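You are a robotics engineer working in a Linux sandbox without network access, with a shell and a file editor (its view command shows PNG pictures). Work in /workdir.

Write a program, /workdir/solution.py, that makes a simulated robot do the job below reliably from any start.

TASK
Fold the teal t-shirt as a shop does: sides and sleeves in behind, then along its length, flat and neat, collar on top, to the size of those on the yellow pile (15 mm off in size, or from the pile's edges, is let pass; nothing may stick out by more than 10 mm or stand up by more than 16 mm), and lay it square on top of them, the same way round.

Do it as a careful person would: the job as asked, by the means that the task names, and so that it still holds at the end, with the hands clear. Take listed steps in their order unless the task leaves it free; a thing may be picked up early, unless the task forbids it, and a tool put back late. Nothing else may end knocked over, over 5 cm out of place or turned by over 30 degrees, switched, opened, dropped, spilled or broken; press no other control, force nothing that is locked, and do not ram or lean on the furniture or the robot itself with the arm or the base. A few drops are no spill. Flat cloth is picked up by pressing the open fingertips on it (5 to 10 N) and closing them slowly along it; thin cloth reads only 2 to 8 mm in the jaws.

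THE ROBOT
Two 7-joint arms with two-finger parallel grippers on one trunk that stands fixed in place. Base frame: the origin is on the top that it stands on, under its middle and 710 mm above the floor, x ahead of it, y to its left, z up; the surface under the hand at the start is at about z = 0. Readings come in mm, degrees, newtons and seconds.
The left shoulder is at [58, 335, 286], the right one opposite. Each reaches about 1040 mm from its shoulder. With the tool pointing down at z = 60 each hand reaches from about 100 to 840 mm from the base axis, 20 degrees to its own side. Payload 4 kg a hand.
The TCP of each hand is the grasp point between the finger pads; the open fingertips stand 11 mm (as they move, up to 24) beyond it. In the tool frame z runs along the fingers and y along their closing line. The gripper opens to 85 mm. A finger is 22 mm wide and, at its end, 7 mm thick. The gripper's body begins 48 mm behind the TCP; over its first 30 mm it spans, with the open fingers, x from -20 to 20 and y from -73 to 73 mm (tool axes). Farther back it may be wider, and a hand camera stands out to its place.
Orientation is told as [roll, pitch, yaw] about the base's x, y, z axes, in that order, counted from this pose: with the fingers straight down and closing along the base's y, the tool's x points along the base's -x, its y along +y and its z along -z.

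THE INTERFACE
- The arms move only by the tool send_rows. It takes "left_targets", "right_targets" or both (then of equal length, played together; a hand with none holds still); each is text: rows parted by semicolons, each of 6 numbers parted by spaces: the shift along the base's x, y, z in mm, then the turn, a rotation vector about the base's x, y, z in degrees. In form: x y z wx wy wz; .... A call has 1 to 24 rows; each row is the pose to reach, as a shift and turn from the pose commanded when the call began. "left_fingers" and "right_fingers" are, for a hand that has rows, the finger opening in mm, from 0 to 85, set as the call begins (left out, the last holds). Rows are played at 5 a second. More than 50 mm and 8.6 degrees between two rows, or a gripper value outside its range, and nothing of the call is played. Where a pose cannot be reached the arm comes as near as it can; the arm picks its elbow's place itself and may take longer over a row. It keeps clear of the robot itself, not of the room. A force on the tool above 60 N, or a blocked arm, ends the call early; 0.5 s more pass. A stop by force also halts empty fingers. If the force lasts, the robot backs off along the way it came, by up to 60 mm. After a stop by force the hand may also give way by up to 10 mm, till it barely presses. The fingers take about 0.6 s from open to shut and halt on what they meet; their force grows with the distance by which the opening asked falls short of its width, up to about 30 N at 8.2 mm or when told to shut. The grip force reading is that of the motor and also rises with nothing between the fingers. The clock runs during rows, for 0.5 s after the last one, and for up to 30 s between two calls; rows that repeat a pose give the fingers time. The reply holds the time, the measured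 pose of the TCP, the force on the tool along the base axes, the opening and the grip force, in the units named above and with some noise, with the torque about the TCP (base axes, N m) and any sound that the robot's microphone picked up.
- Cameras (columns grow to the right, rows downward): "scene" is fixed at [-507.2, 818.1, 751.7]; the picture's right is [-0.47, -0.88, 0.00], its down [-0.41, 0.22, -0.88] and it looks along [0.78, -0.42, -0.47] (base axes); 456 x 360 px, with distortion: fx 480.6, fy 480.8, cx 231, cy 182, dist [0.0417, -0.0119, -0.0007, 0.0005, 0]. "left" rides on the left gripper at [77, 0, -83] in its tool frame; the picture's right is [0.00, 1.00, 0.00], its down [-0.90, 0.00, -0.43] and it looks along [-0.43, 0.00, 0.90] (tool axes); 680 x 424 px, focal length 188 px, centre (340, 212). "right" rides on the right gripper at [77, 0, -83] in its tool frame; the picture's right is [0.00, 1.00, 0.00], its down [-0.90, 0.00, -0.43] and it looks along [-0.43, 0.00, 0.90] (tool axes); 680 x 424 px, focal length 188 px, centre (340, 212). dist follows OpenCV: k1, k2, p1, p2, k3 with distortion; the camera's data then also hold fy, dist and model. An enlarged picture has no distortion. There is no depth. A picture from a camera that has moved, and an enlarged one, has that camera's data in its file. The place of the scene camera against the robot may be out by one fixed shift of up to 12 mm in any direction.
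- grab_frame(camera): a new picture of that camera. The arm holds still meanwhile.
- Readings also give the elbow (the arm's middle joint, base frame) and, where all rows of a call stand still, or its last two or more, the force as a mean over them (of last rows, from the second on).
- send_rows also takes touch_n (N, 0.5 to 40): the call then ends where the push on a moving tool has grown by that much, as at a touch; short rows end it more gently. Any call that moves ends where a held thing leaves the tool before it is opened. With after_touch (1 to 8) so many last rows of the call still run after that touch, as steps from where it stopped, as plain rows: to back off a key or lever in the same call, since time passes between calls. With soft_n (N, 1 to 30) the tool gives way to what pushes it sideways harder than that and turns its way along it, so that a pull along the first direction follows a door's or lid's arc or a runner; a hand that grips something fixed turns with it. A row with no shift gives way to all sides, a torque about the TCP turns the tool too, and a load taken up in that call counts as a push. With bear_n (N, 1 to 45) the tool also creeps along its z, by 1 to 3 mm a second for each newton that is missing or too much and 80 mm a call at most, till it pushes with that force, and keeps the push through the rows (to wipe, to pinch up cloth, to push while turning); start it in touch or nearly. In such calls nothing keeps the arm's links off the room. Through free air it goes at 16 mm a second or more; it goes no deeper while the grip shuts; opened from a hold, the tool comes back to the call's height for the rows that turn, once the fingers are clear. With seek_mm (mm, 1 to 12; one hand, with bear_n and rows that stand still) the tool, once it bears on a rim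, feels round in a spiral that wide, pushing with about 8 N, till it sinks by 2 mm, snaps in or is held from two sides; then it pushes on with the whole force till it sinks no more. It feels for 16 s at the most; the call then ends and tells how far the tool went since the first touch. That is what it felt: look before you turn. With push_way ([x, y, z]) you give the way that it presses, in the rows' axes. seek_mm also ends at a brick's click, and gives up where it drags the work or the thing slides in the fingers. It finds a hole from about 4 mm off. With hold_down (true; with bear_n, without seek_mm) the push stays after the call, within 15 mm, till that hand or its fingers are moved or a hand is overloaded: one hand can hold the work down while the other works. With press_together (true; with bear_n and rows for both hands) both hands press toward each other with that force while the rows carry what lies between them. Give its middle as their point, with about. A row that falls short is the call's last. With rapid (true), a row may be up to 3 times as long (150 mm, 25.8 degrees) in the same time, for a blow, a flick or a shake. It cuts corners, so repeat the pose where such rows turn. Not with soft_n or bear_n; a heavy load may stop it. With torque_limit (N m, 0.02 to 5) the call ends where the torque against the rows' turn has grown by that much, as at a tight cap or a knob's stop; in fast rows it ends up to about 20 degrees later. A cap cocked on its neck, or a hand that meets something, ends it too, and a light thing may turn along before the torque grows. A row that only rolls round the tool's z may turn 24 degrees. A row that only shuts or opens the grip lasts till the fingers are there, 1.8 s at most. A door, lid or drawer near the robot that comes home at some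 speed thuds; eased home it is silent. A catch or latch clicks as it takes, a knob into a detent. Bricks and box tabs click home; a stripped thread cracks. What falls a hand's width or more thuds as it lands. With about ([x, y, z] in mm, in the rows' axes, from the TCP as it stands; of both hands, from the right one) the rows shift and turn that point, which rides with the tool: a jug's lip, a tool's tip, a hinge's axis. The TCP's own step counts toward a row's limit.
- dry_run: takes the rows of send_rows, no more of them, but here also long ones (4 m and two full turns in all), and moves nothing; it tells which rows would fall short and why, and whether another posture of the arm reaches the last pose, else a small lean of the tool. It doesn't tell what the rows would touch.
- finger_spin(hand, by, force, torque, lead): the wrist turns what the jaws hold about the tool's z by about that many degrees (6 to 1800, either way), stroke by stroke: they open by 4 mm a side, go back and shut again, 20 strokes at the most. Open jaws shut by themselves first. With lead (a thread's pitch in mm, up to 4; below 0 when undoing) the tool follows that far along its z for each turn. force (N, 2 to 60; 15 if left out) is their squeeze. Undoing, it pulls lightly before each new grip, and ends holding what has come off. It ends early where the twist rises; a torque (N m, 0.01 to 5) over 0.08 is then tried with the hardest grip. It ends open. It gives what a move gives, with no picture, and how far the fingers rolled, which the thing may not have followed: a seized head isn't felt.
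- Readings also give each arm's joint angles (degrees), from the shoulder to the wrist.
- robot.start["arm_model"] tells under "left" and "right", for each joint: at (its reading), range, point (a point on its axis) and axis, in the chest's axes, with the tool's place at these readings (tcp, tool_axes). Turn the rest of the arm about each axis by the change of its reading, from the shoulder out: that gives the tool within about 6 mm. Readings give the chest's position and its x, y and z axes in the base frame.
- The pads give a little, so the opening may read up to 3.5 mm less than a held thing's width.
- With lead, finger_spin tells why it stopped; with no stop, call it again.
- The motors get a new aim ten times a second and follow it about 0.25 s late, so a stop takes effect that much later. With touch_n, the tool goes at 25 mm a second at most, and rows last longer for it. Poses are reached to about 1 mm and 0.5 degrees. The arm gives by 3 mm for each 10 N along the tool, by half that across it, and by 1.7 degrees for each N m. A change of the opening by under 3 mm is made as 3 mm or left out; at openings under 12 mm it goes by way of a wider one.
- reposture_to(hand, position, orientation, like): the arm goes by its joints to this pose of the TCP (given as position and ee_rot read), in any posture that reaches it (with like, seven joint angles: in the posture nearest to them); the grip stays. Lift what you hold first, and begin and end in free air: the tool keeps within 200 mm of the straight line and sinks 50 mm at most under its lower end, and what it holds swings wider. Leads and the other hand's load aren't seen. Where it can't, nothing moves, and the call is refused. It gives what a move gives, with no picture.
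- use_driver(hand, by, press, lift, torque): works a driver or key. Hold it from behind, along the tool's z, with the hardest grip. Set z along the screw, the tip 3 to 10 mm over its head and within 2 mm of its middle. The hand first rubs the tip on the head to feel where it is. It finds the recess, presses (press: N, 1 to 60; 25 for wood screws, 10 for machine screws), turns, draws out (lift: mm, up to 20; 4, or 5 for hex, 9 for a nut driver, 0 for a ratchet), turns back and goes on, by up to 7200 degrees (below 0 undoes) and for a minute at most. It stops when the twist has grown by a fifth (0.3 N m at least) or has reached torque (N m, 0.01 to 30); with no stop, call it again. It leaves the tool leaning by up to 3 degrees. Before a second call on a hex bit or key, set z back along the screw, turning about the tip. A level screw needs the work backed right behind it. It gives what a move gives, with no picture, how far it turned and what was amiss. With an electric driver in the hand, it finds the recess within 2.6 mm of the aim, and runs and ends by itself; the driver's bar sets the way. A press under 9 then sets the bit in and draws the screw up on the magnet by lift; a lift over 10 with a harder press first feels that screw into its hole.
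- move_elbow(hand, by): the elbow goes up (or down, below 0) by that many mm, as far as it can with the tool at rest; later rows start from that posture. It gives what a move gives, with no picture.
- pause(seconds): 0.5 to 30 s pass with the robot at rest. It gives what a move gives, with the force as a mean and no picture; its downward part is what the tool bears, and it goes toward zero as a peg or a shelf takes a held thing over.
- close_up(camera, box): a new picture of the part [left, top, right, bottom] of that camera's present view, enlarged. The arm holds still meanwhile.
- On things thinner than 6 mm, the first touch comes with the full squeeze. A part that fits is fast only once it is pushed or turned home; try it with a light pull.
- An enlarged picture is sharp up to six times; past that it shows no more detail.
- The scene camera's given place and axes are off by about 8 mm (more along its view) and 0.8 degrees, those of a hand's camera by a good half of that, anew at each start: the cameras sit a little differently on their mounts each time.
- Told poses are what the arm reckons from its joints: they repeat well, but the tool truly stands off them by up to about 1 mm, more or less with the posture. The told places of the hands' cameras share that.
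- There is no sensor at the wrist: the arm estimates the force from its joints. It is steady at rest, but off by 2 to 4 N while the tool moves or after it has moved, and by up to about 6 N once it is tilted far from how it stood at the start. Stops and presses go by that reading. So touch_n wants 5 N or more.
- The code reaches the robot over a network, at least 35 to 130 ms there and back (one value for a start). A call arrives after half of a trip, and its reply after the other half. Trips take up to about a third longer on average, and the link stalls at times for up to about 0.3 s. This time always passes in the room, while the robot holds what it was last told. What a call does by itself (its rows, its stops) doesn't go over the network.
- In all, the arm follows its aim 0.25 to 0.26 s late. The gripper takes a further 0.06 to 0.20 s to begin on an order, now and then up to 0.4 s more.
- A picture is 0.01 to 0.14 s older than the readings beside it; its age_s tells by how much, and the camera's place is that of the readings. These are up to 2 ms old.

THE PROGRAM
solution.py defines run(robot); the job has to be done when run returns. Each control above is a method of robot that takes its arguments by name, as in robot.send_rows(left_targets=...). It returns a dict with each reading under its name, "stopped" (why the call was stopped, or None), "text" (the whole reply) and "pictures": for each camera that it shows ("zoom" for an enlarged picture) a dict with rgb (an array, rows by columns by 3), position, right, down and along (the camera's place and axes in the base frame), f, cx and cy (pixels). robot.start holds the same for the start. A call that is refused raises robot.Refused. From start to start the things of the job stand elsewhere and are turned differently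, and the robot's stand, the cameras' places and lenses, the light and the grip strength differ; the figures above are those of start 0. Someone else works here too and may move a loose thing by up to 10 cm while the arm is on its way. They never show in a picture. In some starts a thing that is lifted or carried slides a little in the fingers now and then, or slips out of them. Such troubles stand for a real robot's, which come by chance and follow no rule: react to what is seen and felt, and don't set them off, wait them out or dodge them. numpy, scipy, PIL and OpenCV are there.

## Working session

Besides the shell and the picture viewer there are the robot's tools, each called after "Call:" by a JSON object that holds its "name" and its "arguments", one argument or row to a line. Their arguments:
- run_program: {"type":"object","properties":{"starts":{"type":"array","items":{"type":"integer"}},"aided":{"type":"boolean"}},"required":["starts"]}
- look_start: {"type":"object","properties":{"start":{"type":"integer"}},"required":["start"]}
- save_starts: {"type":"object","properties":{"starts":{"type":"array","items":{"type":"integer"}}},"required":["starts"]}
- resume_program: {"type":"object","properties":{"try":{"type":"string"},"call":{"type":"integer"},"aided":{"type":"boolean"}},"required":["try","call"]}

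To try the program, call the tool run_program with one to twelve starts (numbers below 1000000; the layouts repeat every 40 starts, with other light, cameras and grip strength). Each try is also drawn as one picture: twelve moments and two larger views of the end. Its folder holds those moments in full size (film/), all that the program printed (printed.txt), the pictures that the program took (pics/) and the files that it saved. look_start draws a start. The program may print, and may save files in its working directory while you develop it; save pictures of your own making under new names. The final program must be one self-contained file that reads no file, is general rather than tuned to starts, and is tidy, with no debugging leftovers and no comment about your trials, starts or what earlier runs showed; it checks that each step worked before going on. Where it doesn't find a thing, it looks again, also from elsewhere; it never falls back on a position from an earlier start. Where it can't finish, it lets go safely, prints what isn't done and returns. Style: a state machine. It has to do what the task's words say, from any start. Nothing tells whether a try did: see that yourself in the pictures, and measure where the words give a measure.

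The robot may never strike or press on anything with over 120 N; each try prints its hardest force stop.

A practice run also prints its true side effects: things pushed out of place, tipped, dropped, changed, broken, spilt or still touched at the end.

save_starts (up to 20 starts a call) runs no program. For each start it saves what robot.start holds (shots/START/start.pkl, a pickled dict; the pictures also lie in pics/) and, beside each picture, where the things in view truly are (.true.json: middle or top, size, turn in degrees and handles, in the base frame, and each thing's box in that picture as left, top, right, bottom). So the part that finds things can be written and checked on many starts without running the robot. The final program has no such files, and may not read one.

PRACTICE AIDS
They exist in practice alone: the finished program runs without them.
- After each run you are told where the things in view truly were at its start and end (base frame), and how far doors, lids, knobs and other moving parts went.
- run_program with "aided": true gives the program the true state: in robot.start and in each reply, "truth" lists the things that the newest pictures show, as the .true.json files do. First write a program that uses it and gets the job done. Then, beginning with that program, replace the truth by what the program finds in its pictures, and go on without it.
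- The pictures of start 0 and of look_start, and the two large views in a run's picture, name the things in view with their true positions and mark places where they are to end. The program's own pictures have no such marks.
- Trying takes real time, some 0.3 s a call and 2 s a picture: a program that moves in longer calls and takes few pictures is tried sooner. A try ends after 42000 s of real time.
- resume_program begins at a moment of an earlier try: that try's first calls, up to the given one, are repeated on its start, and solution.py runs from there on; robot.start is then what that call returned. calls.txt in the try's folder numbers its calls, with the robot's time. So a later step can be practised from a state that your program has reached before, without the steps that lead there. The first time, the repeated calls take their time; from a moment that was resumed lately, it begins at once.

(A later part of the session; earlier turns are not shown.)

```bash
cd /workdir && cat src/a_geometry.py src/b_arms.py src/c_plan.py
```

```text
import itertools

import cv2
import numpy as np
from scipy import ndimage, optimize
from scipy.sparse import csgraph
from scipy.spatial import ConvexHull
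from scipy.spatial.transform import Rotation

HANDS = ("left", "right")
X_AXIS, Y_AXIS, UP = np.eye(3)
TOOL_DOWN = np.diag([-1.0, 1.0, -1.0])


class Setback(Exception):
    """A step did not do what it should."""


# ---------------------------------------------------------------- geometry

def turn(axis, degrees):
    """Rotation matrices about one unit axis, for an angle or an array of angles."""
    skew = np.cross(np.eye(3), axis)
    angle = np.radians(np.asarray(degrees, float))[..., None, None]
    return np.eye(3) + np.sin(angle) * skew + (1 - np.cos(angle)) * (skew @ skew)


def tool_axes(heading, roll=0.0, pitch=0.0, flip=0):
    """Tool axes for jaws that close across `heading`.

    The hand rolls about the heading, pitches about its closing line, and `flip`
    puts its camera on the other side.
    """
    return (turn(UP, heading) @ turn(X_AXIS, roll) @ turn(Y_AXIS, pitch)
            @ turn(UP, 180.0 * flip) @ TOOL_DOWN)


def wrap(degrees):
    return (degrees + 180.0) % 360.0 - 180.0


def bearing(vector):
    return float(np.degrees(np.arctan2(vector[1], vector[0])))


def short_of(value, least):
    return np.maximum(least - value, 0.0)


class Frame:
    """A place on the table: u runs along `heading`, v to the left of it."""

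    def __init__(self, origin, heading):
        self.origin = np.array([origin[0], origin[1], 0.0])
        self.heading = wrap(float(heading))
        self.axes = turn(UP, heading)

    def at(self, u, v, z=0.0):
        return self.origin + np.stack(np.broadcast_arrays(u, v, z), -1) @ self.axes.T

    def local(self, points):
        return (np.asarray(points) - self.origin) @ self.axes

    def moved(self, u, v, by=0.0):
        return Frame(self.at(u, v), self.heading + by)

    def box(self, low, high, z=0.0):
        """The corners and the middle of a level rectangle."""
        return self.at(*np.array([*itertools.product(*zip(low, high)), np.add(low, high) / 2]).T, z)


def segment_gaps(first, second):
    """Distances between all segments of two sets, shaped (..., n, 2, 3) and (..., m, 2, 3)."""
    a, b = first[..., :, None, 0, :], second[..., None, :, 0, :]
    d, e = first[..., :, None, 1, :] - a, second[..., None, :, 1, :] - b
    r = a - b
    dd, ee, de, dr, er = (np.einsum("...i,...i", p, q)
                          for p, q in ((d, d), (e, e), (d, e), (d, r), (e, r)))
    s = np.clip((de * er - dr * ee) / (dd * ee - de * de + 1e-6), 0, 1)
    t = np.clip((de * s + er) / ee, 0, 1)
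    s = np.clip((de * t - dr) / dd, 0, 1)
    return np.linalg.norm(r + s[..., None] * d - t[..., None] * e, axis=-1)


# ---------------------------------------------------------------- the arms

WRIST_LENGTH = 309.5
# Capsules round an arm: column, upper arm, forearm, wrist, camera, plug, knuckles, fingers.
LIMB_RADII = np.array([50.0, 55.0, 50.0, 45.0, 36.0, 24.0, 26.0, 20.0])
HAND_LIMBS = np.array([[[0, 0, -WRIST_LENGTH], [0, 0, -100]], [[70, 0, -100], [55, 0, -150]],
                       [[-40, 0, -100], [-40, 0, -110]], [[0, -42, -52], [0, 42, -52]],
                       [[0, 0, -40], [0, 0, 0]]], float)
# The camera post between the arms: foot, bracket and pole.
POST_RADII = np.array([48.0, 32.0, 20.0])
POST = np.array([[[0, 0, 0], [0, 0, 40]], [[45, 0, 85], [-90, 0, 85]],
                 [[0, 0, 85], [-260, 0, 1115]]], float)


class Chain:
    """One arm's kinematics, worked out for many postures at once."""

    def __init__(self, start, hand):
        model = start["arm_model"][hand]
        chest, axes = np.array(start["chest position"], float), np.array(start["chest axes"], float)
        self.at, self.limits = np.array(model["at"], float), np.array(model["range"], float)
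        self.points = np.array(model["point"]) @ axes + chest
        self.axes = np.array(model["axis"]) @ axes
        self.axes /= np.linalg.norm(self.axes, axis=1)[:, None]
        self.tcp = np.array(model["tcp"]) @ axes + chest
        self.tool = (np.array(model["tool_axes"]) @ axes).T
        self.foot = self.points[0] * [1, 1, 0]

    def forward(self, joints):
        """TCP, tool axes, and each joint's point and axis."""
        rotation, shift, points, axes = np.eye(3), np.zeros(joints.shape[:-1] + (3,)), [], []
        for i, (point, axis) in enumerate(zip(self.points, self.axes)):
            points.append(rotation @ point + shift)
            axes.append(np.broadcast_to(rotation @ axis, shift.shape))
            rotation = rotation @ turn(axis, joints[..., i] - self.at[i])
            shift = points[-1] - rotation @ point
        return rotation @ self.tcp + shift, rotation @ self.tool, np.stack(points, -2), np.stack(axes, -2)

    def follow(self, joints, position, axes, rounds=2, swivel=None):
        """The least joint motion that reaches a pose; `swivel` fixes the upper arm's turn."""
        for _ in range(rounds):
            tcp, tool, points, pivots = self.forward(joints)
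            twist = 0.5 * np.cross(tool, axes, axis=-2).sum(-1)
            error = np.concatenate([(position - tcp) / 400, twist], -1)
            jacobian = np.concatenate([np.cross(pivots, tcp[:, None] - points) / 400, pivots], -1)
            if swivel is not None:
                error = np.column_stack([error, np.radians(swivel - joints[:, 2])])
                jacobian = np.concatenate([jacobian, np.tile(np.eye(7)[:, 2:3], (len(joints), 1, 1))], -1)
            gram = jacobian.swapaxes(1, 2) @ jacobian + 1e-4 * np.eye(error.shape[1])
            step = (jacobian @ np.linalg.solve(gram, error[..., None]))[..., 0]
            joints = joints + np.degrees(step / np.maximum(1, np.abs(step).max(1, keepdims=True) / 0.5))
        return joints

    def posture(self, position, axes, swivel):
        """Elbow-up postures for the given poses."""
        wrist = position - WRIST_LENGTH * axes[:, :, 2] - self.foot
        joints = np.tile([0.0, 35, 0, 80, 0, 55, 0], (len(axes), 1))
        joints[:, 0] = np.degrees(np.arctan2(wrist[:, 1], wrist[:, 0])) * self.axes[0, 2]
        _, tool, _, pivots = self.forward(joints)
        sine = np.einsum("ni,ni->n", np.cross(tool[:, :, 1], axes[:, :, 1]), pivots[:, 6])
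        joints[:, 6] = np.degrees(np.arctan2(sine, np.einsum("ni,ni->n", tool[:, :, 1], axes[:, :, 1])))
        return wrap(self.follow(joints, position, axes, 9, swivel))

    def limbs(self, joints):
        """The end points of the arm's capsules, and its TCP."""
        tcp, tool, points, _ = self.forward(joints)
        nodes = np.stack([np.broadcast_to(self.foot, tcp.shape)] + [points[..., i, :] for i in (1, 3, 5)], -2)
        hand = tcp[..., None, None, :] + HAND_LIMBS @ tool.swapaxes(-1, -2)[..., None, :, :]
        return np.concatenate([np.stack([nodes[..., :-1, :], nodes[..., 1:, :]], -2), hand], -3), tcp


class Room:
    """The space that the arms keep to: over the work and round their own feet."""

    def __init__(self, chains, things=()):
        ring = turn(UP, np.arange(0, 360, 30)) @ X_AXIS
        self.feet = [chain.foot for chain in chains.values()]
        spots = [foot + 190 * ring for foot in self.feet]
        spots += [point + margin * ring for points, margin in things for point in points]
        self.walls = ConvexHull(np.concatenate(spots)[:, :2]).equations

    def depth(self, points):
        return -(points[..., :2] @ self.walls[:, :2].T + self.walls[:, 2]).max(-1)


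def arm_trouble(chain, joints, limbs, room):
    """How far postures break the margins to the joint limits, the table, the room and the post."""
    slack = np.minimum(joints - chain.limits[:, 0], chain.limits[:, 1] - joints)
    low = limbs[..., 1:7, :, 2].min(-1) - LIMB_RADII[1:7]
    inside = room.depth(limbs[..., 1:, :, :]).min(-1) - LIMB_RADII[1:]
    post = segment_gaps(limbs[..., 1:, :, :], POST) - LIMB_RADII[1:, None] - POST_RADII
    own = segment_gaps(limbs[..., 3:, :, :], limbs[..., :2, :, :]) - LIMB_RADII[3:, None] - LIMB_RADII[:2]
    return (2 * short_of(slack, np.array([6, 6, 6, 4, 6, 6, 6])).sum(-1) + 2 * short_of(joints[..., 3], 22)
            + short_of(low.min(-1), 20) + 0.5 * short_of(inside.min(-1), 0)
            + short_of(post.min((-1, -2)), 22) + short_of(own.min((-1, -2)), 18))


def gap_between(left, right):
    return (segment_gaps(left, right) - LIMB_RADII[:, None] - LIMB_RADII).min((-1, -2))


# ---------------------------------------------------------------- planning a two-handed stroke

ARM_GAP = 22.0
FINGER_WIDTH = 22.0
SHUT_REACH, OPEN_REACH = 24.0, 11.0  # How far the fingertips stand beyond the TCP.


class Stroke:
    """The way of the fingertips: of two grips `span` apart on one crease, or of one hand if that is 0.

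    A key is (frame, z, lean, stage). The crease lies along the frame's u with its middle at the
    origin, and the cloth is laid down toward -v. `lean` raises the grip at +u over the other.
    `stage` runs from 0 (pinch) over 1 (lifted) and 2 (carried) to 3 (laid down).
    """

    def __init__(self, span, keys, swing=0.0, pitch=0.0, reach=SHUT_REACH, step=60.0):
        self.span, self.swing, self.pitch, self.reach = span, swing, pitch, reach
        table = np.array([[*frame.origin[:2], z, frame.heading, lean, stage] for frame, z, lean, stage in keys])
        table[:, 3] = np.unwrap(table[:, 3], period=360)
        rows, self.key_rows = [table[0]], [0]
        for a, b in zip(table, table[1:]):
            count = max(1, int(np.ceil(max(np.linalg.norm((b - a)[:3]) / step, abs(b - a)[3] / 6))))
            rows.extend(np.linspace(a, b, count + 1)[1:])
            self.key_rows.append(len(rows) - 1)
        rows = np.array(rows)
        self.middle, self.heading, self.lean, self.stage = rows[:, :3], rows[:, 3], rows[:, 4], rows[:, 5]

    def poses(self, style, hand, numbers):
        """TCP positions and tool axes of one hand, for each set of `numbers`."""
        end, flip = style[hand]
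        _, pitch, pitch_change, *rolls = numbers[:, :6].T if hand == "left" else numbers[:, 6:12].T
        blend = np.array([np.interp(self.stage, range(4), row) for row in np.eye(4)])
        roll = np.column_stack(rolls) @ blend[1:]
        pitch = self.pitch + pitch[:, None] + pitch_change[:, None] * np.clip(self.stage - 1, 0, 1)
        swing = np.sin(np.pi * np.clip(self.stage - 1, 0, 1))[:, None] * numbers[:, None, 12:14] * self.swing
        along = turn(UP, self.heading) @ X_AXIS * self.span + self.lean[:, None] * UP
        axes = tool_axes(self.heading, roll, pitch, flip)
        tips = self.middle + end * along / 2 + np.pad(swing, ((0, 0), (0, 0), (0, 1)))
        tips[..., 2] += FINGER_WIDTH / 2 * np.abs(axes[..., 2, 0])
        return tips - self.reach * axes[..., 2], axes


class Plan:
    """A stroke, with the poses and postures that carry it out."""

    def __init__(self, planner, stroke, style, numbers, room):
        self.stroke, self.style, self.numbers = stroke, style, numbers
        (self.trouble,), joints = planner.roll_out(stroke, style, numbers[None], room)
        self.cost = self.trouble + numbers ** 2 @ planner.PRICE
        self.joints = {hand: track[0] for hand, track in joints.items()}
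        self.poses = {hand: list(zip(*(part[0] for part in stroke.poses(style, hand, numbers[None]))))
                      for hand in style}

    def between(self, first, last):
        """Both hands' poses after key `first`, up to key `last`."""
        rows = self.stroke.key_rows
        return {hand: poses[rows[first] + 1:rows[last] + 1] for hand, poses in self.poses.items()}


class Planner:
    """Finds how the hands must lean, and the postures to begin in, for a stroke to be within reach."""

    # For each hand: swivel, pitch, its change in the carry, and roll at stages 1 to 3. Then the carry's swing.
    SPREAD = np.array([20, 22, 8, 15, 20, 20] * 2 + [12, 12], float)
    BOUND = np.array([70, 55, 45, 50, 55, 55] * 2 + [45, 45], float)
    PRICE = np.array([0.2, 1.0, 4.0, 0.4, 0.4, 0.8] * 2 + [0.2, 0.2]) / 400

    def __init__(self, chains):
        self.chains = chains
        self.random = np.random.default_rng(0)

    def roll_out(self, stroke, style, numbers, room):
        """Trouble along the stroke, and each hand's joints, for each set of numbers."""
        trouble, limbs, joints = 0.0, {}, {}
        for hand in style:
            chain, index = self.chains[hand], HANDS.index(hand)
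            position, axes = stroke.poses(style, hand, numbers)
            track = [chain.posture(position[:, 0], axes[:, 0], numbers[:, 6 * index])]
            for row in range(1, position.shape[1]):
                track.append(chain.follow(track[-1], position[:, row], axes[:, row]))
            joints[hand] = np.stack(track, 1)
            limbs[hand], tcp = chain.limbs(joints[hand])
            haste = np.abs(np.diff(joints[hand], axis=1, prepend=joints[hand][:, :1])).max(-1)
            trouble = trouble + (arm_trouble(chain, joints[hand], limbs[hand], room)
                                 + short_of(1.5, np.linalg.norm(tcp - position, axis=-1))
                                 + short_of(22, haste))
        if len(style) == 2:
            trouble = trouble + short_of(gap_between(*limbs.values()), ARM_GAP)
        return 0.7 * trouble.max(1) + 0.6 * trouble.mean(1), joints

    def improve(self, stroke, room, search, rounds, count=70):
        """Cross-entropy search that goes on from an earlier one."""
        for _ in range(rounds):
            numbers = self.random.multivariate_normal(search["mean"], search["spread"], count)
            numbers = np.clip(np.vstack([search["best"], search["mean"], numbers]), -self.BOUND, self.BOUND)
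            trouble, _ = self.roll_out(stroke, search["style"], numbers, room)
            cost = trouble + numbers ** 2 @ self.PRICE
            order = np.argsort(cost)[:count // 6]
            steps = numbers[order] - search["mean"]
            search.update(best=numbers[order[0]], cost=cost[order[0]], mean=numbers[order].mean(0),
                          spread=0.6 * search["spread"] + 0.4 * steps.T @ steps / len(order) + 0.1 * np.eye(14))

    def plan(self, stroke, room):
        if stroke.span:
            styles = [{"left": (end, left), "right": (-end, right)}
                      for end in (1, -1) for left in (0, 1) for right in (0, 1)]
        else:
            styles = [{hand: (0, flip)} for hand in HANDS for flip in (0, 1)]
        searches = [dict(style=style, best=np.zeros(14), mean=np.zeros(14), spread=np.diag(self.SPREAD ** 2))
                    for style in styles]
        for keep, rounds in ((8, 2), (4, 4), (2, 8), (1, 16)):
            searches = searches[:keep]
            for search in searches:
                self.improve(stroke, room, search, rounds)
            searches.sort(key=lambda search: search["cost"])
            if searches[0]["cost"] < 0.05:
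                break
        return Plan(self, stroke, searches[0]["style"], searches[0]["best"], room)
```

```bash
cd /workdir && cat src/d_rig.py src/e_eyes.py src/f_folds.py src/dev4.py src/devbase.py
```

```text
# ---------------------------------------------------------------- moving the robot

ROWS_PER_CALL = 14
ARM_GIVE = 0.55  # mm for each newton along the tool
EMPTY_JAWS = 1.2


class Rig:
    """The robot's controls, in absolute poses."""

    def __init__(self, robot):
        self.robot, self.reading, self.random = robot, robot.start, np.random.default_rng(2)
        self.chains = {hand: Chain(robot.start, hand) for hand in HANDS}
        self.aim = {hand: self.pose(hand) for hand in HANDS}
        self.holding = set()

    def pose(self, hand):
        turned = Rotation.from_euler("xyz", self.reading[hand + "_ee_rot"], degrees=True)
        return np.array(self.reading[hand + "_position"], float), turned.as_matrix() @ TOOL_DOWN

    def joints(self, hand):
        return np.array(self.reading[hand + "_joint angles"], float)

    def opening(self, hand):
        return self.reading[hand + "_opening"]

    def row(self, hand, position, axes):
        twist = Rotation.from_matrix(axes @ self.aim[hand][1].T).as_rotvec(degrees=True)
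        return " ".join(f"{value:.2f}" for value in np.r_[position - self.aim[hand][0], twist])

    def send(self, paths, fingers=None, **options):
        """One call of rows; `paths` holds a list of poses for each hand that moves."""
        for hand, path in paths.items():
            options[hand + "_targets"] = "; ".join(self.row(hand, *pose) for pose in path)
            if fingers is not None:
                options[hand + "_fingers"] = float(fingers)
        try:
            self.reading = self.robot.send_rows(**options)
            fault = self.reading["stopped"]
        except self.robot.Refused as refusal:
            self.reading, fault = self.robot.pause(seconds=0.5), str(refusal)
        for hand, path in paths.items():
            (position, axes), (goal, turned) = self.pose(hand), path[-1]
            if "bear_n" in options:
                goal = np.r_[goal[:2], position[2] - ARM_GIVE * options["bear_n"]]
            elif not fault and np.linalg.norm(position - goal) > 15:
                fault = f"the {hand} hand fell short"
            elif np.linalg.norm(self.reading[hand + "_ft_force"]) < 4:
                goal = position
            self.aim[hand] = (position, axes) if fault else (goal, turned)
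        for hand in [hand for hand in self.holding if self.opening(hand) < EMPTY_JAWS]:
            self.holding.remove(hand)
            fault = f"the cloth slipped from the {hand} hand"
        if fault:
            raise Setback(fault)

    def play(self, paths, fingers=None, step=45.0, **options):
        """Move through the poses, in rows of at most `step` mm."""
        rows = {hand: [self.aim[hand]] for hand in paths}
        for goals in zip(*paths.values()):
            legs = {}
            for hand, (position, axes) in zip(paths, goals):
                here, turned = rows[hand][-1]
                legs[hand] = here, turned, position - here, Rotation.from_matrix(axes @ turned.T).as_rotvec()
            count = int(1 + max(max(np.linalg.norm(shift) / step, np.degrees(np.linalg.norm(twist)) / 8)
                                for _, _, shift, twist in legs.values()))
            for hand, (here, turned, shift, twist) in legs.items():
                rows[hand] += [(here + share * shift, Rotation.from_rotvec(share * twist).as_matrix() @ turned)
                               for share in np.arange(1, count + 1) / count]
        total = len(next(iter(rows.values())))
        for chunk in np.array_split(np.arange(1, total), -(-(total - 1) // ROWS_PER_CALL)):
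            self.send({hand: [path[i] for i in chunk] for hand, path in rows.items()}, fingers, **options)

    def shift(self, hands, by, fingers=None, **options):
        self.play({hand: [(self.aim[hand][0] + by, self.aim[hand][1])] for hand in hands}, fingers, **options)

    def set_fingers(self, hands, opening):
        self.holding -= set(hands)
        self.send({hand: [self.aim[hand]] for hand in hands}, opening)

    def pinch(self, hands, force):
        """Press the open fingertips on the cloth and close them along it."""
        self.send({hand: [(self.aim[hand][0] - depth * UP, self.aim[hand][1]) for depth in (1.5, 3, 3)]
                   for hand in hands}, bear_n=force, push_way=[0, 0, -1])
        self.send({hand: [self.aim[hand]] for hand in hands}, SPLIT, bear_n=force, push_way=[0, 0, -1])
        if SPLIT:
            self.send({hand: [self.aim[hand]] for hand in hands}, 0)
        self.holding |= {hand for hand in hands if self.opening(hand) > EMPTY_JAWS}

    def draw_back(self, hands):
        """Draw open fingers out of the cloth along their own length."""
        self.play({hand: [(self.aim[hand][0] - 22 * self.aim[hand][1][:, 2] + 10 * UP, self.aim[hand][1])]
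                   for hand in hands})

    def aside(self, hand, way, room, sight=None):
        """Joints for the other arm that keep it clear of a hand's limbs on their `way`, and out of its sight."""
        other = HANDS[hand == "left"]
        chain, here = self.chains[other], self.joints(other)
        swing, rise, fold, twist = self.random.uniform([-110, -10, -15, -60], [110, 50, 60, 60], (400, 4)).T
        change = np.column_stack([swing, -rise, 0 * rise, fold, 0 * rise, rise - fold, twist])
        joints = here + np.vstack([np.zeros(7), change])
        limbs, tcp = chain.limbs(joints)
        cost = (2 * arm_trouble(chain, joints, limbs, room) + 2 * short_of(gap_between(limbs[:, None], way).min(1), 45)
                + short_of(tcp[:, 2], 150) + 0.01 * np.abs(joints - here).sum(1))
        if sight is not None:
            cost += 0.5 * short_of(segment_gaps(sight, limbs[:, 1:]) - LIMB_RADII[1:], 25).max((-1, -2))
        return {other: joints[np.argmin(cost)]}

    def stops(self, hand, goal):
        """Postures that an arm may pass through on its way to `goal`."""
        here = self.joints(hand)
        lifts = [np.array([swing, -rise, 0, fold, 0, rise - fold, 0])
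                 for swing, rise, fold in ((0, 14, 0), (0, 26, 18), (22, 16, 10), (-22, 16, 10), (45, 22, 18), (-45, 22, 18))]
        return np.array([here, goal, (here + goal) / 2] + [end + lift for end in (here, goal) for lift in lifts])

    def route(self, goals, room):
        """The cheapest order of one-armed joint moves that brings both arms to their goals."""
        stops = {hand: self.stops(hand, goals[hand]) for hand in HANDS}
        share = np.linspace(0, 1, 11)[:, None]
        costs = {}
        for hand, other in (HANDS, HANDS[::-1]):
            chain, nodes = self.chains[hand], stops[hand]
            joints = nodes[:, None, None] * (1 - share) + nodes[None, :, None] * share
            limbs, tcp = chain.limbs(joints)
            stray = np.linalg.norm(tcp - tcp[:, :, :1] * (1 - share) - tcp[:, :, -1:] * share, axis=-1)
            floor = min(140, tcp[0, 0, 0, 2] - 3, tcp[1, 1, 0, 2] - 3)
            trouble = arm_trouble(chain, joints, limbs, room) + short_of(150, stray) + short_of(tcp[..., 2], floor)
            gaps = np.array([gap_between(limbs, still) for still in self.chains[other].limbs(stops[other])[0]])
            trouble = trouble + short_of(gaps, ARM_GAP)
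            costs[hand] = 10 + np.abs(nodes[:, None] - nodes).max(-1) / 20 + 4 * trouble.max(-1)
        size = len(stops["left"])
        graph = np.zeros((size,) * 4)
        for still in range(size):
            graph[:, still, :, still] = costs["left"][still]
            graph[still, :, still, :] = costs["right"][still]
        end = [int(np.abs(stops[hand][1] - stops[hand][0]).max() > 0.01) for hand in HANDS]
        _, before = csgraph.dijkstra(graph.reshape(size ** 2, -1), indices=0, return_predecessors=True)
        node, moves = end[0] * size + end[1], []
        while node:
            hand = "left" if node // size != before[node] // size else "right"
            moves.insert(0, (hand, stops[hand][node // size if hand == "left" else node % size]))
            node = before[node]
        return moves

    def travel(self, goals, room):
        """Bring empty hands to new postures; `goals` holds joint angles for the hands that move."""
        for hand, joints in self.route({hand: goals.get(hand, self.joints(hand)) for hand in HANDS}, room):
            position, axes, _, _ = self.chains[hand].forward(joints)
            orientation = Rotation.from_matrix(axes @ TOOL_DOWN).as_euler("xyz", degrees=True)
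            try:
                self.reading = self.robot.reposture_to(hand=hand, position=position.tolist(),
                                                       orientation=orientation.tolist(), like=joints.tolist())
            except self.robot.Refused:
                way = self.chains[hand].forward(np.linspace(self.joints(hand), joints, 13)[1:])
                self.play({hand: list(zip(*way[:2]))})
                continue
            self.aim[hand] = self.pose(hand) if self.reading["stopped"] else (position, axes)
            if self.reading["stopped"]:
                raise Setback(self.reading["stopped"])


# ---------------------------------------------------------------- pointing the hand cameras

class Eyes:
    """Takes pictures with the hand cameras from places where nothing is in the way."""

    def __init__(self, rig):
        self.rig, self.random = rig, np.random.default_rng(1)
        self.mount, self.lens, self.corrections = {}, {}, {}
        for hand in HANDS:
            picture, (position, axes) = rig.robot.start["pictures"][hand], rig.pose(hand)
            self.mount[hand] = ((np.array(picture["position"]) - position) @ axes,
                                axes.T @ np.array([picture[name] for name in ("right", "down", "along")]).T)
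            self.lens[hand] = picture["f"], np.array([picture["cx"], picture["cy"]]), picture["rgb"].shape[1]

    def viewpoint(self, hand, points, room, unlike=()):
        """Joints that bring all `points` into the hand's picture, and what that view costs."""
        chain, (offset, camera), (focal, centre, width) = self.rig.chains[hand], self.mount[hand], self.lens[hand]
        middle = points.mean(0)
        mean, spread = np.array([0, 0, 380, 0, 0, 0, 0.0]), np.array([110, 110, 90, 150, 18, 18, 12.0])
        numbers = self.random.normal(mean, spread, (900, 7))
        for shrink in (0.35, 0.15, 0.06, 0.0):
            axes = tool_axes(*numbers[:, 3:6].T)
            eye = middle + numbers[:, :3]
            joints = chain.posture(eye - axes @ offset, axes, numbers[:, 6])
            limbs, tcp = chain.limbs(joints)
            rays = (points - eye[:, None]) @ axes @ camera
            pixels = centre + focal * rays[..., :2] / np.maximum(rays[..., 2:], 1)
            outside = short_of(pixels, 12).sum(-1) + short_of([width - 12, CLEAR_ROWS], pixels).sum(-1)
            sight = np.stack(np.broadcast_arrays(eye[:, None], points), -2)
            hidden = short_of(segment_gaps(sight, limbs[:, :3]) - LIMB_RADII[:3], 5).max(-1).mean(-1)
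            alike = sum(1 + np.cos(np.radians(numbers[:, 3] - yaw)) for yaw in unlike)
            cost = (2 * arm_trouble(chain, joints, limbs, room) + np.linalg.norm(tcp + axes @ offset - eye, axis=1)
                    + short_of(tcp[:, 2], 170) + 0.6 * outside.mean(-1) + 0.1 * outside.max(-1) + hidden + 4 * alike
                    + 0.02 * numbers[:, 2] + 0.04 * np.hypot(*numbers[:, :2].T)
                    + 0.005 * np.abs(joints - self.rig.joints(hand)).sum(1))
            best = np.argsort(cost)[:6]
            chosen = numbers[best]
            numbers = np.vstack([chosen, self.random.normal(np.repeat(chosen, 50, 0), shrink * spread)])
        return dict(hand=hand, joints=joints[best[0]], cost=cost[best[0]], yaw=chosen[0, 3],
                    limbs=limbs[best[0]], sight=sight[best[0]])

    def face(self, points, room, hands=HANDS, unlike=()):
        """Move the better placed camera over `points`; one that is calibrated is preferred."""
        view = min((self.viewpoint(hand, points, room, unlike) for hand in hands),
                   key=lambda view: view["cost"] + 8 * (view["hand"] not in self.corrections))
        self.rig.travel({view["hand"]: view["joints"], **self.rig.aside(view["hand"], view["limbs"][None], room, view["sight"])}, room)
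        return view["hand"], view["yaw"]

    def read(self, camera, picture):
        if camera not in HANDS:
            return View(picture)
        focal, centre, _ = self.lens[camera]
        return View(picture, self.corrections.get(camera, np.zeros(6)), (CLEAR_ROWS + 8 - centre[1]) / focal)

    def take(self, camera):
        return self.read(camera, self.rig.robot.grab_frame(camera=camera)["pictures"][camera])


# ---------------------------------------------------------------- the strokes

HOVER = 125.0
HEM_GRIP, SHOULDER_GRIP = 22.0, 345.0
# Where the side folds are pinched, from the middle line, at the hem and at the shoulder.
# The strip tapers, because its collar half spreads again while it hangs from the hands.
FIRST_LINE, SECOND_LINE = np.array([77.0, 68.0]), np.array([94.0, 84.0])
# The grips' way in the second side fold: (outward shift, height at the shoulder, height at the hem).
# They rise in an arc about the first crease, which so stays on the table.
SECOND_WAY = [(-12, 25, 25), (-12, 80, 80), (-44, 140, 140), (-92, 174, 168), (-140, 168, 146),
              (-120, 132, 100), (-50, 72, 42), (23, 14, 10), (37, 5, 5)]
# The length fold is pinched this far from the hem, through the side flaps, so that they stay shut.
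LENGTH_LINE, LENGTH_SPAN = 196.0, 100.0
LENGTH_PINCH = 52, 11
# The grips' way over the pile: (distance from its hem edge, height).
LAYING_WAY = [(205, 215), (205, 190), (190, 160), (92, 58), (31, 14), (21, 9)]


def first_way(drag):
    """The grips' way in the first side fold, which draws the shirt along by about `drag`."""
    return [(-12, 25, 25), (min(-12, drag - 140), 155, 155), (drag - 212, 196, 192), (drag - 198, 162, 158),
            (drag - 105, 52, 48), (drag - 12, 8, 8), (drag, 5, 5)]


def side_stroke(shirt, side, line, way):
    """Pinch the shirt along a line on one side of its middle and lay that side under."""
    taper = bearing((SHOULDER_GRIP - HEM_GRIP, side * (line[1] - line[0])))
    crease = shirt.moved((HEM_GRIP + SHOULDER_GRIP) / 2, side * line.mean(), 90 + 90 * side + taper)
    top = int(np.argmax([point[1] for point in way]))
    stages = np.interp(range(len(way)), [-1, top, top + 1, len(way) - 1], [0, 1, 2, 3])
    keys = [(crease, HOVER, 0, 0), (crease, 0, 0, 0)]
    keys += [(crease.moved(0, -out), (shoulder + hem) / 2, side * (hem - shoulder), stage)
             for (out, shoulder, hem), stage in zip(way, stages)]
    return Stroke(SHOULDER_GRIP - HEM_GRIP, [*keys, (keys[-1][0], HOVER, 0, 3)])


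def length_stroke(line, pile, level=0.0):
    """Pinch the cloth across at a frame's origin, carry it over the pile and lay its hem half under."""
    crease = line.moved(0, 0, -90)
    heights = [height for _, height in LAYING_WAY]
    laying = [(pile.moved(u, 0, -90), PILE_TOP + height, 0, stage)
              for (u, height), stage in zip(LAYING_WAY, np.interp(heights, [heights[-1], heights[0]], [3, 2]))]
    keys = [(crease, HOVER + level / 2, 0, 0), (crease, level, 0, 0), (crease.moved(0, 8), level + 28, 0, 0.1),
            (crease.moved(0, 25), laying[0][1], 0, 1), *laying, (laying[-1][0], PILE_TOP + 90, 0, 3)]
    return Stroke(LENGTH_SPAN, keys, swing=4)


def push_stroke(pile, direction, distance):
    """Push the pile at its foot with both open fingertips, along one of its axes."""
    depth = (PILE_HIGH - PILE_LOW)[direction // 90 % 2] / 2
    contact = pile.moved(PILE_MIDDLE, 0, direction).moved(-depth - FINGER_WIDTH / 2, 0)
    keys = [(-28, HOVER), (-28, 5), (distance, 5), (distance - 25, 8), (distance - 30, HOVER)]
    return Stroke(0, [(contact.moved(u, 0), z, 0, 0) for u, z in keys], pitch=-20, reach=OPEN_REACH)


def pushed(pile, direction, distance):
    return pile.moved(*(turn(UP, direction) @ X_AXIS * distance)[:2])


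def is_free(pile, strip, room):
    """Whether the pile would stand clear of the shirt, the post and the arms' feet, inside the work's room."""
    box = joined(*[[(PILE_LOW[0], PILE_HIGH[1]), PILE_HIGH]] * 2)
    feet = np.array([POST[0, 0], *room.feet])
    corners = pile.box(PILE_LOW, PILE_HIGH)
    return (distances(pile.local(feet), box).min() > 70 and distances(strip.local(corners), STRIP).min() > 25
            and distances(pile.local(strip.at(*STRIP.T)), box).min() > 25 and room.depth(corners).min() > 50)
def run(robot):
    global FIRST_LINE, SECOND_LINE, LENGTH_PINCH, LENGTH_SPAN, SPLIT, STRIP, HALF_FOLDED
    hem, sh, LENGTH_PINCH, LENGTH_SPAN, SPLIT = cfg = [(160, 158, (52, 11), 96, 0), (146, 160, (52, 11), 90, 16), (160, 158, (42, 10), 84, 16), (146, 160, (42, 10), 76, 16)][VAR % 4]
    log('CFG', cfg); w = np.array([hem, sh]) - 5.5; FIRST_LINE, SECOND_LINE = w / 2 - 8.3, w / 2 + 8.3
    half = [(0, hem / 2), (380, sh / 2), *NECK]; STRIP = joined(half, half); first = [(0, FIRST_LINE[0] - 3), (385, FIRST_LINE[1] - 4), *NECK]
    HALF_FOLDED = {-1: joined(first, OPEN_SIDE), 1: joined(OPEN_SIDE, first)}
    spy = Spy(robot); job = Job(spy); instrument(job, spy)
    job.run()
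    if job.lays: stereo(job)

import os, time, pickle, builtins, traceback
_log = open('log.txt', 'w')
def log(*a): builtins.print(*a, file=_log, flush=True)
START = int(os.getcwd().split('start')[-1]); VAR = START // 40
class Spy:
    def __init__(s, robot):
        s.r = robot; s.start = robot.start; s.Refused = robot.Refused; s.n = 0; s.tag = 'start'; s.t0 = time.time(); s.truth = {}; s.last = robot.start; s.note(robot.start)
    def note(s, r):
        for t in r.get('truth', []):
            if t['name'].startswith('teal'): s.truth['shirt'] = t
            if t['name'].startswith('folded'): s.truth['top' if t['centre'][2] > 20 else 'low'] = t
    def keep(s, r, cam, z=''):
        s.note(r); p = list(r['pictures'].values())[0]
        pickle.dump(dict(pic=p, truth=r.get('truth'), hand=cam, corr=s.job.eyes.corrections.get(cam, np.zeros(6)), pile=s.job.pile and (s.job.pile.origin, s.job.pile.heading), shirt=s.job.shirt and (s.job.shirt.origin, s.job.shirt.heading)), open('v%02d_%s%s.pkl' % (s.n, s.tag, z), 'wb')); s.n += 1
        t = s.truth.get('shirt')
        if t and not z and any(x['name'].startswith('teal') for x in r.get('truth', [])): log('   T', {k: t[k] for k in ('centre', 'corners', 'top_z', 'own_corners', 'neck')})
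        return r
    def grab_frame(s, camera): return s.keep(s.r.grab_frame(camera=camera), camera)
    def close_up(s, camera, box): return s.keep(s.r.close_up(camera=camera, box=box), camera, 'z')
    def show(s, what):
        l = s.last; log(what, 't=%.1f' % l['time'], 'real %.0f' % (time.time() - s.t0), l['stopped'] or '')
        for h in HANDS: log('    ', h, l[h + '_position'], l[h + '_ee_rot'], 'F', l[h + '_ft_force'], 'op', l[h + '_opening'], 'J', l[h + '_joint angles'])
    def send_rows(s, **k):
        s.last = s.r.send_rows(**k); s.show('shut' if k.get('left_fingers', k.get('right_fingers')) == 0 else 'rows'); return s.last
    def reposture_to(s, **k):
        try: s.last = s.r.reposture_to(**k)
        except s.Refused as e: log('REFUSED', e, k['hand'], np.round(k['position']), np.round(k['orientation']), np.round(k['like'])); raise
        s.show('post'); return s.last
    def pause(s, **k):
        s.last = s.r.pause(**k); s.show('PAUSE'); return s.last
def instrument(job, spy):
    spy.job = job
    def wrap_state(name):
        f = getattr(job, name)
        def g(*a, **k):
            spy.tag = name; log('STATE', name)
            try: out = f(*a, **k)
            except Setback as e: log('SETBACK', name, e); raise
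            log('  shirt', job.shirt and (job.shirt.origin[:2].round(1).tolist(), round(job.shirt.heading, 1)), 'pile', job.pile and (job.pile.origin[:2].round(1).tolist(), round(job.pile.heading, 1)))
            return out
        g.__name__ = name
        setattr(job, name, g)
    for name in dir(Job):
        if name.split('_')[0] in ('find', 'measure', 'fold', 'check', 'spread', 'lay', 'slide', 'return', 'smooth', 'recover') and name not in ('fold_side',): wrap_state(name)
    plan = job.planner.plan
    def p(*a, **k):
        r = plan(*a, **k); log('plan', spy.tag, 'trouble %.1f cost %.1f' % (r.trouble, r.cost), r.style, r.numbers.round().astype(int).tolist()); return r
    job.planner.plan = p
    look = job.look
    def l(points, *a, **k):
        r = look(points, *a, **k)
        if spy.tag in ('check_shirt', 'check_packet'):
            px = r[0].project(points)[0]; spy.close_up(r[1], [int(x) for x in (*np.maximum(px.min(0) - 10, 0), *np.minimum(px.max(0) + 10, [680, 424]))])
        return r
    job.look = l
def stereo(job, tag='end'):
    spy = job.rig.robot; spy.tag = tag; pts = job.pile.box(PILE_LOW - 25, PILE_HIGH + 25, PILE_TOP + 15)
    try:
        view, hand, _ = job.look(pts); home = job.rig.aim[hand]
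        for k, d in enumerate(((0, 0), (-45, -25), (25, -60), (-10, 35))):
            if k: job.rig.play({hand: [(home[0] + [*d, 0], home[1])]}); view = job.eyes.take(hand)
            px = view.project(pts)[0]; spy.close_up(hand, [int(x) for x in (*np.maximum(px.min(0), 0), *np.minimum(px.max(0), [680, 424]))])
    except Setback as e: log('stereo', e)
```

```bash
cd /workdir && cat src/e_see.py
```

```text
# ---------------------------------------------------------------- reading pictures

def joined(right, left):
    """A whole outline, counter-clockwise in (u, v), from its two halves."""
    return np.vstack([np.array(right, float) * [1, -1], left[::-1]])


# Half outlines, with u from the hem edge toward the collar.
NECK = [(388, 60), (397, 50), (389, 38), (383.5, 10)]
OPEN_SIDE = [(0, 148.5), (231, 150.5), (217, 187), (296, 236), (335, 179), (352, 146), *NECK]
FIRST_SIDE, STRIP_SIDE = [(0, 73), (385, 63), *NECK], [(0, 88), (380, 77), *NECK]
PILE_SIDE = [(0, 20), (4, 55), (10, 76), (21, 83), (156, 85), (168, 78), (180, 55), (189, 45), (183, 18)]
SHIRT, STRIP, PILE = (joined(half, half) for half in (OPEN_SIDE, STRIP_SIDE, PILE_SIDE))
HALF_FOLDED = {-1: joined(FIRST_SIDE, OPEN_SIDE), 1: joined(OPEN_SIDE, FIRST_SIDE)}
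# The top shirt of the pile: its box in its own frame, its top, and the height of its visible rim.
PILE_LOW, PILE_HIGH = np.array([-3.5, -90.0]), np.array([195.5, 90.0])
PILE_MIDDLE, PILE_TOP, PILE_RIM = 96.0, 41.0, 30.0
CLEAR_ROWS = 222  # Below this row a hand camera sees its own fingers.


class View:
    """A picture, with the means to lay it flat on a level plane."""

    def __init__(self, picture, correction=np.zeros(6), clear_slope=np.inf):
        self.told = np.array(picture["position"], float), np.array([picture[n] for n in ("right", "down", "along")]).T
        self.eye, self.axes = self.corrected(correction)
        self.focal = np.array([picture["f"], picture.get("fy", picture["f"])])
        self.centre = np.array([picture["cx"], picture["cy"]])
        self.radial = picture.get("dist", [0, 0])[:2]
        self.clear_slope = clear_slope
        self.rgb = cv2.GaussianBlur(np.asarray(picture["rgb"], np.float32), (0, 0), 0.7)

    def corrected(self, correction):
        """The camera's place and axes, given its shift and turn on the mount."""
        eye, axes = self.told
        return eye + axes @ correction[:3], axes @ Rotation.from_rotvec(correction[3:], degrees=True).as_matrix()

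    def project(self, points):
        """Pixels of points, and whether they are in clear sight."""
        rays = (points - self.eye) @ self.axes
        slope = rays[..., :2] / np.maximum(rays[..., 2:], 1)
        square = np.minimum((slope ** 2).sum(-1, keepdims=True), 1)
        pixels = self.centre + self.focal * slope * (1 + self.radial[0] * square + self.radial[1] * square ** 2)
        steep = self.eye[2] - points[..., 2] > 0.3 * np.linalg.norm(rays, axis=-1)
        inside = ((pixels > 1) & (pixels < np.array(self.rgb.shape[1::-1]) - 2)).all(-1)
        return pixels, inside & steep & (rays[..., 2] > 1) & (slope[..., 1] < self.clear_slope)

    def shades(self, points):
        """How teal and how yellow a grid of points looks, and which of them are in sight."""
        pixels, seen = self.project(points)
        red, green, blue = np.moveaxis(cv2.remap(self.rgb, pixels.astype(np.float32), None, cv2.INTER_LINEAR), -1, 0)
        light = (red + green + blue) / 3 + 8
        teal, yellow = ((green + blue) / 2 - red) / light, (green - blue) / light
        return {"teal": np.where(np.abs(yellow) < 0.17, teal, np.minimum(teal, 0.1)),
                "yellow": np.where(np.abs(red - green - 0.3 * light) < 0.3 * light, yellow, np.minimum(yellow, 0.3)),
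                "seen": seen}


class Colour:
    """The shade that marks a cloth: `sure` inside it, `edge` on its outline, `bare` beside it."""

    def __init__(self, name, sure, edge, bare):
        self.name, self.sure, self.edge, self.bare = name, sure, edge, bare


TEAL, YELLOW = Colour("teal", 0.27, 0.11, -0.14), Colour("yellow", 0.5, 0.45, 0.36)


class Sheet:
    """A level grid of points in a frame."""

    def __init__(self, frame, low, high, z, pitch):
        self.frame, self.low, self.z, self.pitch = frame, np.array(low, float), z, pitch
        self.u, self.v = np.meshgrid(*(np.arange(a, b, pitch) for a, b in zip(low, high)), indexing="ij")
        self.points = frame.at(self.u, self.v, z)

    def at(self, rows, columns):
        return self.frame.at(self.low[0] + self.pitch * rows, self.low[1] + self.pitch * columns, self.z)


def evidence(views, sheet, colour):
    """+1 where any view shows the cloth, below 0 where they show something else, 0 where unknown."""
    cloth, bare = np.zeros((2, *sheet.u.shape), bool)
    for view in views:
        shade = view.shades(sheet.points)
        cloth |= shade["seen"] & (shade[colour.name] > colour.sure)
        bare |= shade["seen"] & (shade[colour.name] < colour.bare)
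    cloth = ndimage.binary_fill_holes(ndimage.binary_opening(cloth, iterations=2))
    return np.where(cloth, 1.0, -0.4 * bare).astype(np.float32)


def best_match(votes, sheet, shape, headings=range(-180, 180, 5)):
    """The place of a shape that agrees best with the votes, and the share of it that is seen there."""
    middle = (shape.min(0) + shape.max(0)) / 2
    half = int(np.linalg.norm(shape - middle, axis=1).max() / sheet.pitch) + 7
    padded, best = np.pad(votes, half), (-np.inf,)
    for heading in headings:
        corners = (shape - middle) @ turn(UP, heading)[:2, :2].T / sheet.pitch + half
        inside = cv2.fillPoly(np.zeros((2 * half + 1,) * 2, np.uint8), [np.round(corners[:, ::-1]).astype(np.int32)], 1)
        stencil = (1.6 * inside - 0.6 * cv2.dilate(inside, np.ones((11, 11), np.uint8))).astype(np.float32)
        _, score, _, (column, row) = cv2.minMaxLoc(cv2.matchTemplate(padded, stencil, cv2.TM_CCORR))
        if score > best[0]:
            window = padded[row:row + 2 * half + 1, column:column + 2 * half + 1]
            best = score, Frame(sheet.at(row, column), sheet.frame.heading + heading).moved(*-middle), (window[inside > 0] > 0).mean()
    return best[1:]


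def trace(view, sheet, colour):
    """The outline of the largest patch of a colour where it is in clear sight, and how much of it that is."""
    shade = view.shades(sheet.points)
    patches, count = ndimage.label(ndimage.binary_opening(shade["seen"] & (shade[colour.name] > colour.edge), iterations=2))
    weights = ndimage.sum(shade[colour.name] > colour.sure, patches, range(count + 1))[1:]
    if not count or weights.max() * sheet.pitch ** 2 < 4000:
        return np.zeros((0, 3)), 0.0
    patch = (patches == 1 + np.argmax(weights)).astype(np.uint8)
    columns, rows = max(cv2.findContours(patch, cv2.RETR_EXTERNAL, cv2.CHAIN_APPROX_NONE)[0], key=len)[::2, 0].T
    beside = ndimage.binary_dilation((shade["teal"] < TEAL.bare) & (patch == 0), iterations=6)
    clear = (beside & ndimage.binary_erosion(shade["seen"], iterations=3))[rows, columns]
    return sheet.at(rows[clear], columns[clear]), clear.mean()


def distances(points, shape):
    """Signed distances of (u, v) points from a shape's outline, outside being positive."""
    sides = np.roll(shape, -1, 0) - shape
    offsets = points[:, None, :2] - shape
    offsets = offsets - np.clip((offsets * sides).sum(-1) / (sides ** 2).sum(-1), 0, 1)[..., None] * sides
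    nearest = np.linalg.norm(offsets, axis=-1).argmin(1)
    offset, side = offsets[np.arange(len(points)), nearest], sides[nearest]
    return np.linalg.norm(offset, axis=1) * np.sign(offset[:, 0] * side[:, 1] - offset[:, 1] * side[:, 0])


def fit_shape(outline, frame, shape):
    """The frame near `frame` in which a shape lies on an outline, and the share of the outline that fits."""
    if len(outline) < 30:
        return frame, 0.0
    pivot = frame.moved(shape[:, 0].mean(), 0)

    def place(numbers):
        return pivot.moved(*numbers).moved(-shape[:, 0].mean(), 0)

    numbers = np.zeros(3)
    for loss, scale in (("soft_l1", 8), ("cauchy", 2)):
        numbers = optimize.least_squares(lambda x: distances(place(x).local(outline), shape), numbers,
                                         loss=loss, f_scale=scale, diff_step=1e-3, x_scale=[3, 3, 1]).x
    return place(numbers), np.mean(np.abs(distances(place(numbers).local(outline), shape)) < 7)


def shift_between(first, second, shape):
    """How far a shape's points lie apart in two frames, on average."""
    return np.linalg.norm(first.at(*shape.T) - second.at(*shape.T), axis=1).mean()


def surround(shape, margin):
    """The u and v of eight points that lie `margin` outside a shape."""
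    ways = (turn(UP, np.arange(22.5, 360, 45)) @ X_AXIS)[:, :2]
    return (shape[np.argmax(shape @ ways.T, 0)] + margin * ways).T


def calibrate(sightings, frame):
    """A camera's shift and turn on its mount, and the flat shirt's frame, from (view, outline) pairs."""
    rays = [(outline[::3] - view.eye) @ view.axes for view, outline in sightings]

    def misfit(numbers):
        errors = [numbers[3:] / [3, 3, 3, 0.3, 0.3, 0.3]]
        for (view, outline), own in zip(sightings, rays):
            eye, axes = view.corrected(numbers[3:])
            ways = own @ axes.T
            points = eye + ways * (outline[0, 2] - eye[2]) / ways[:, 2:]
            errors.append(0.4 * np.clip(distances(frame.moved(*numbers[:3]).local(points), SHIRT), -25, 25))
        return np.concatenate(errors)

    numbers = optimize.least_squares(misfit, np.full(9, 0.01), loss="soft_l1").x
    return numbers[3:], frame.moved(*numbers[:3])


def edge_line(points, side, low, high):
    """Offset and slope of one side's edge between u = `low` and `high`, for (u, v) points."""
    middle = (points[:, 1].min() + points[:, 1].max()) / 2
    edge = points[(points[:, 0] > low) & (points[:, 0] < high) & (side * (points[:, 1] - middle) > 0)]
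    if len(edge) < 10:
        raise Setback("an edge of the shirt is out of sight")
    return optimize.least_squares(lambda x: x[0] + x[1] * edge[:, 0] - edge[:, 1], [np.median(edge[:, 1]), 0],
                                  loss="cauchy", f_scale=2, x_scale=[100, 1]).x
```

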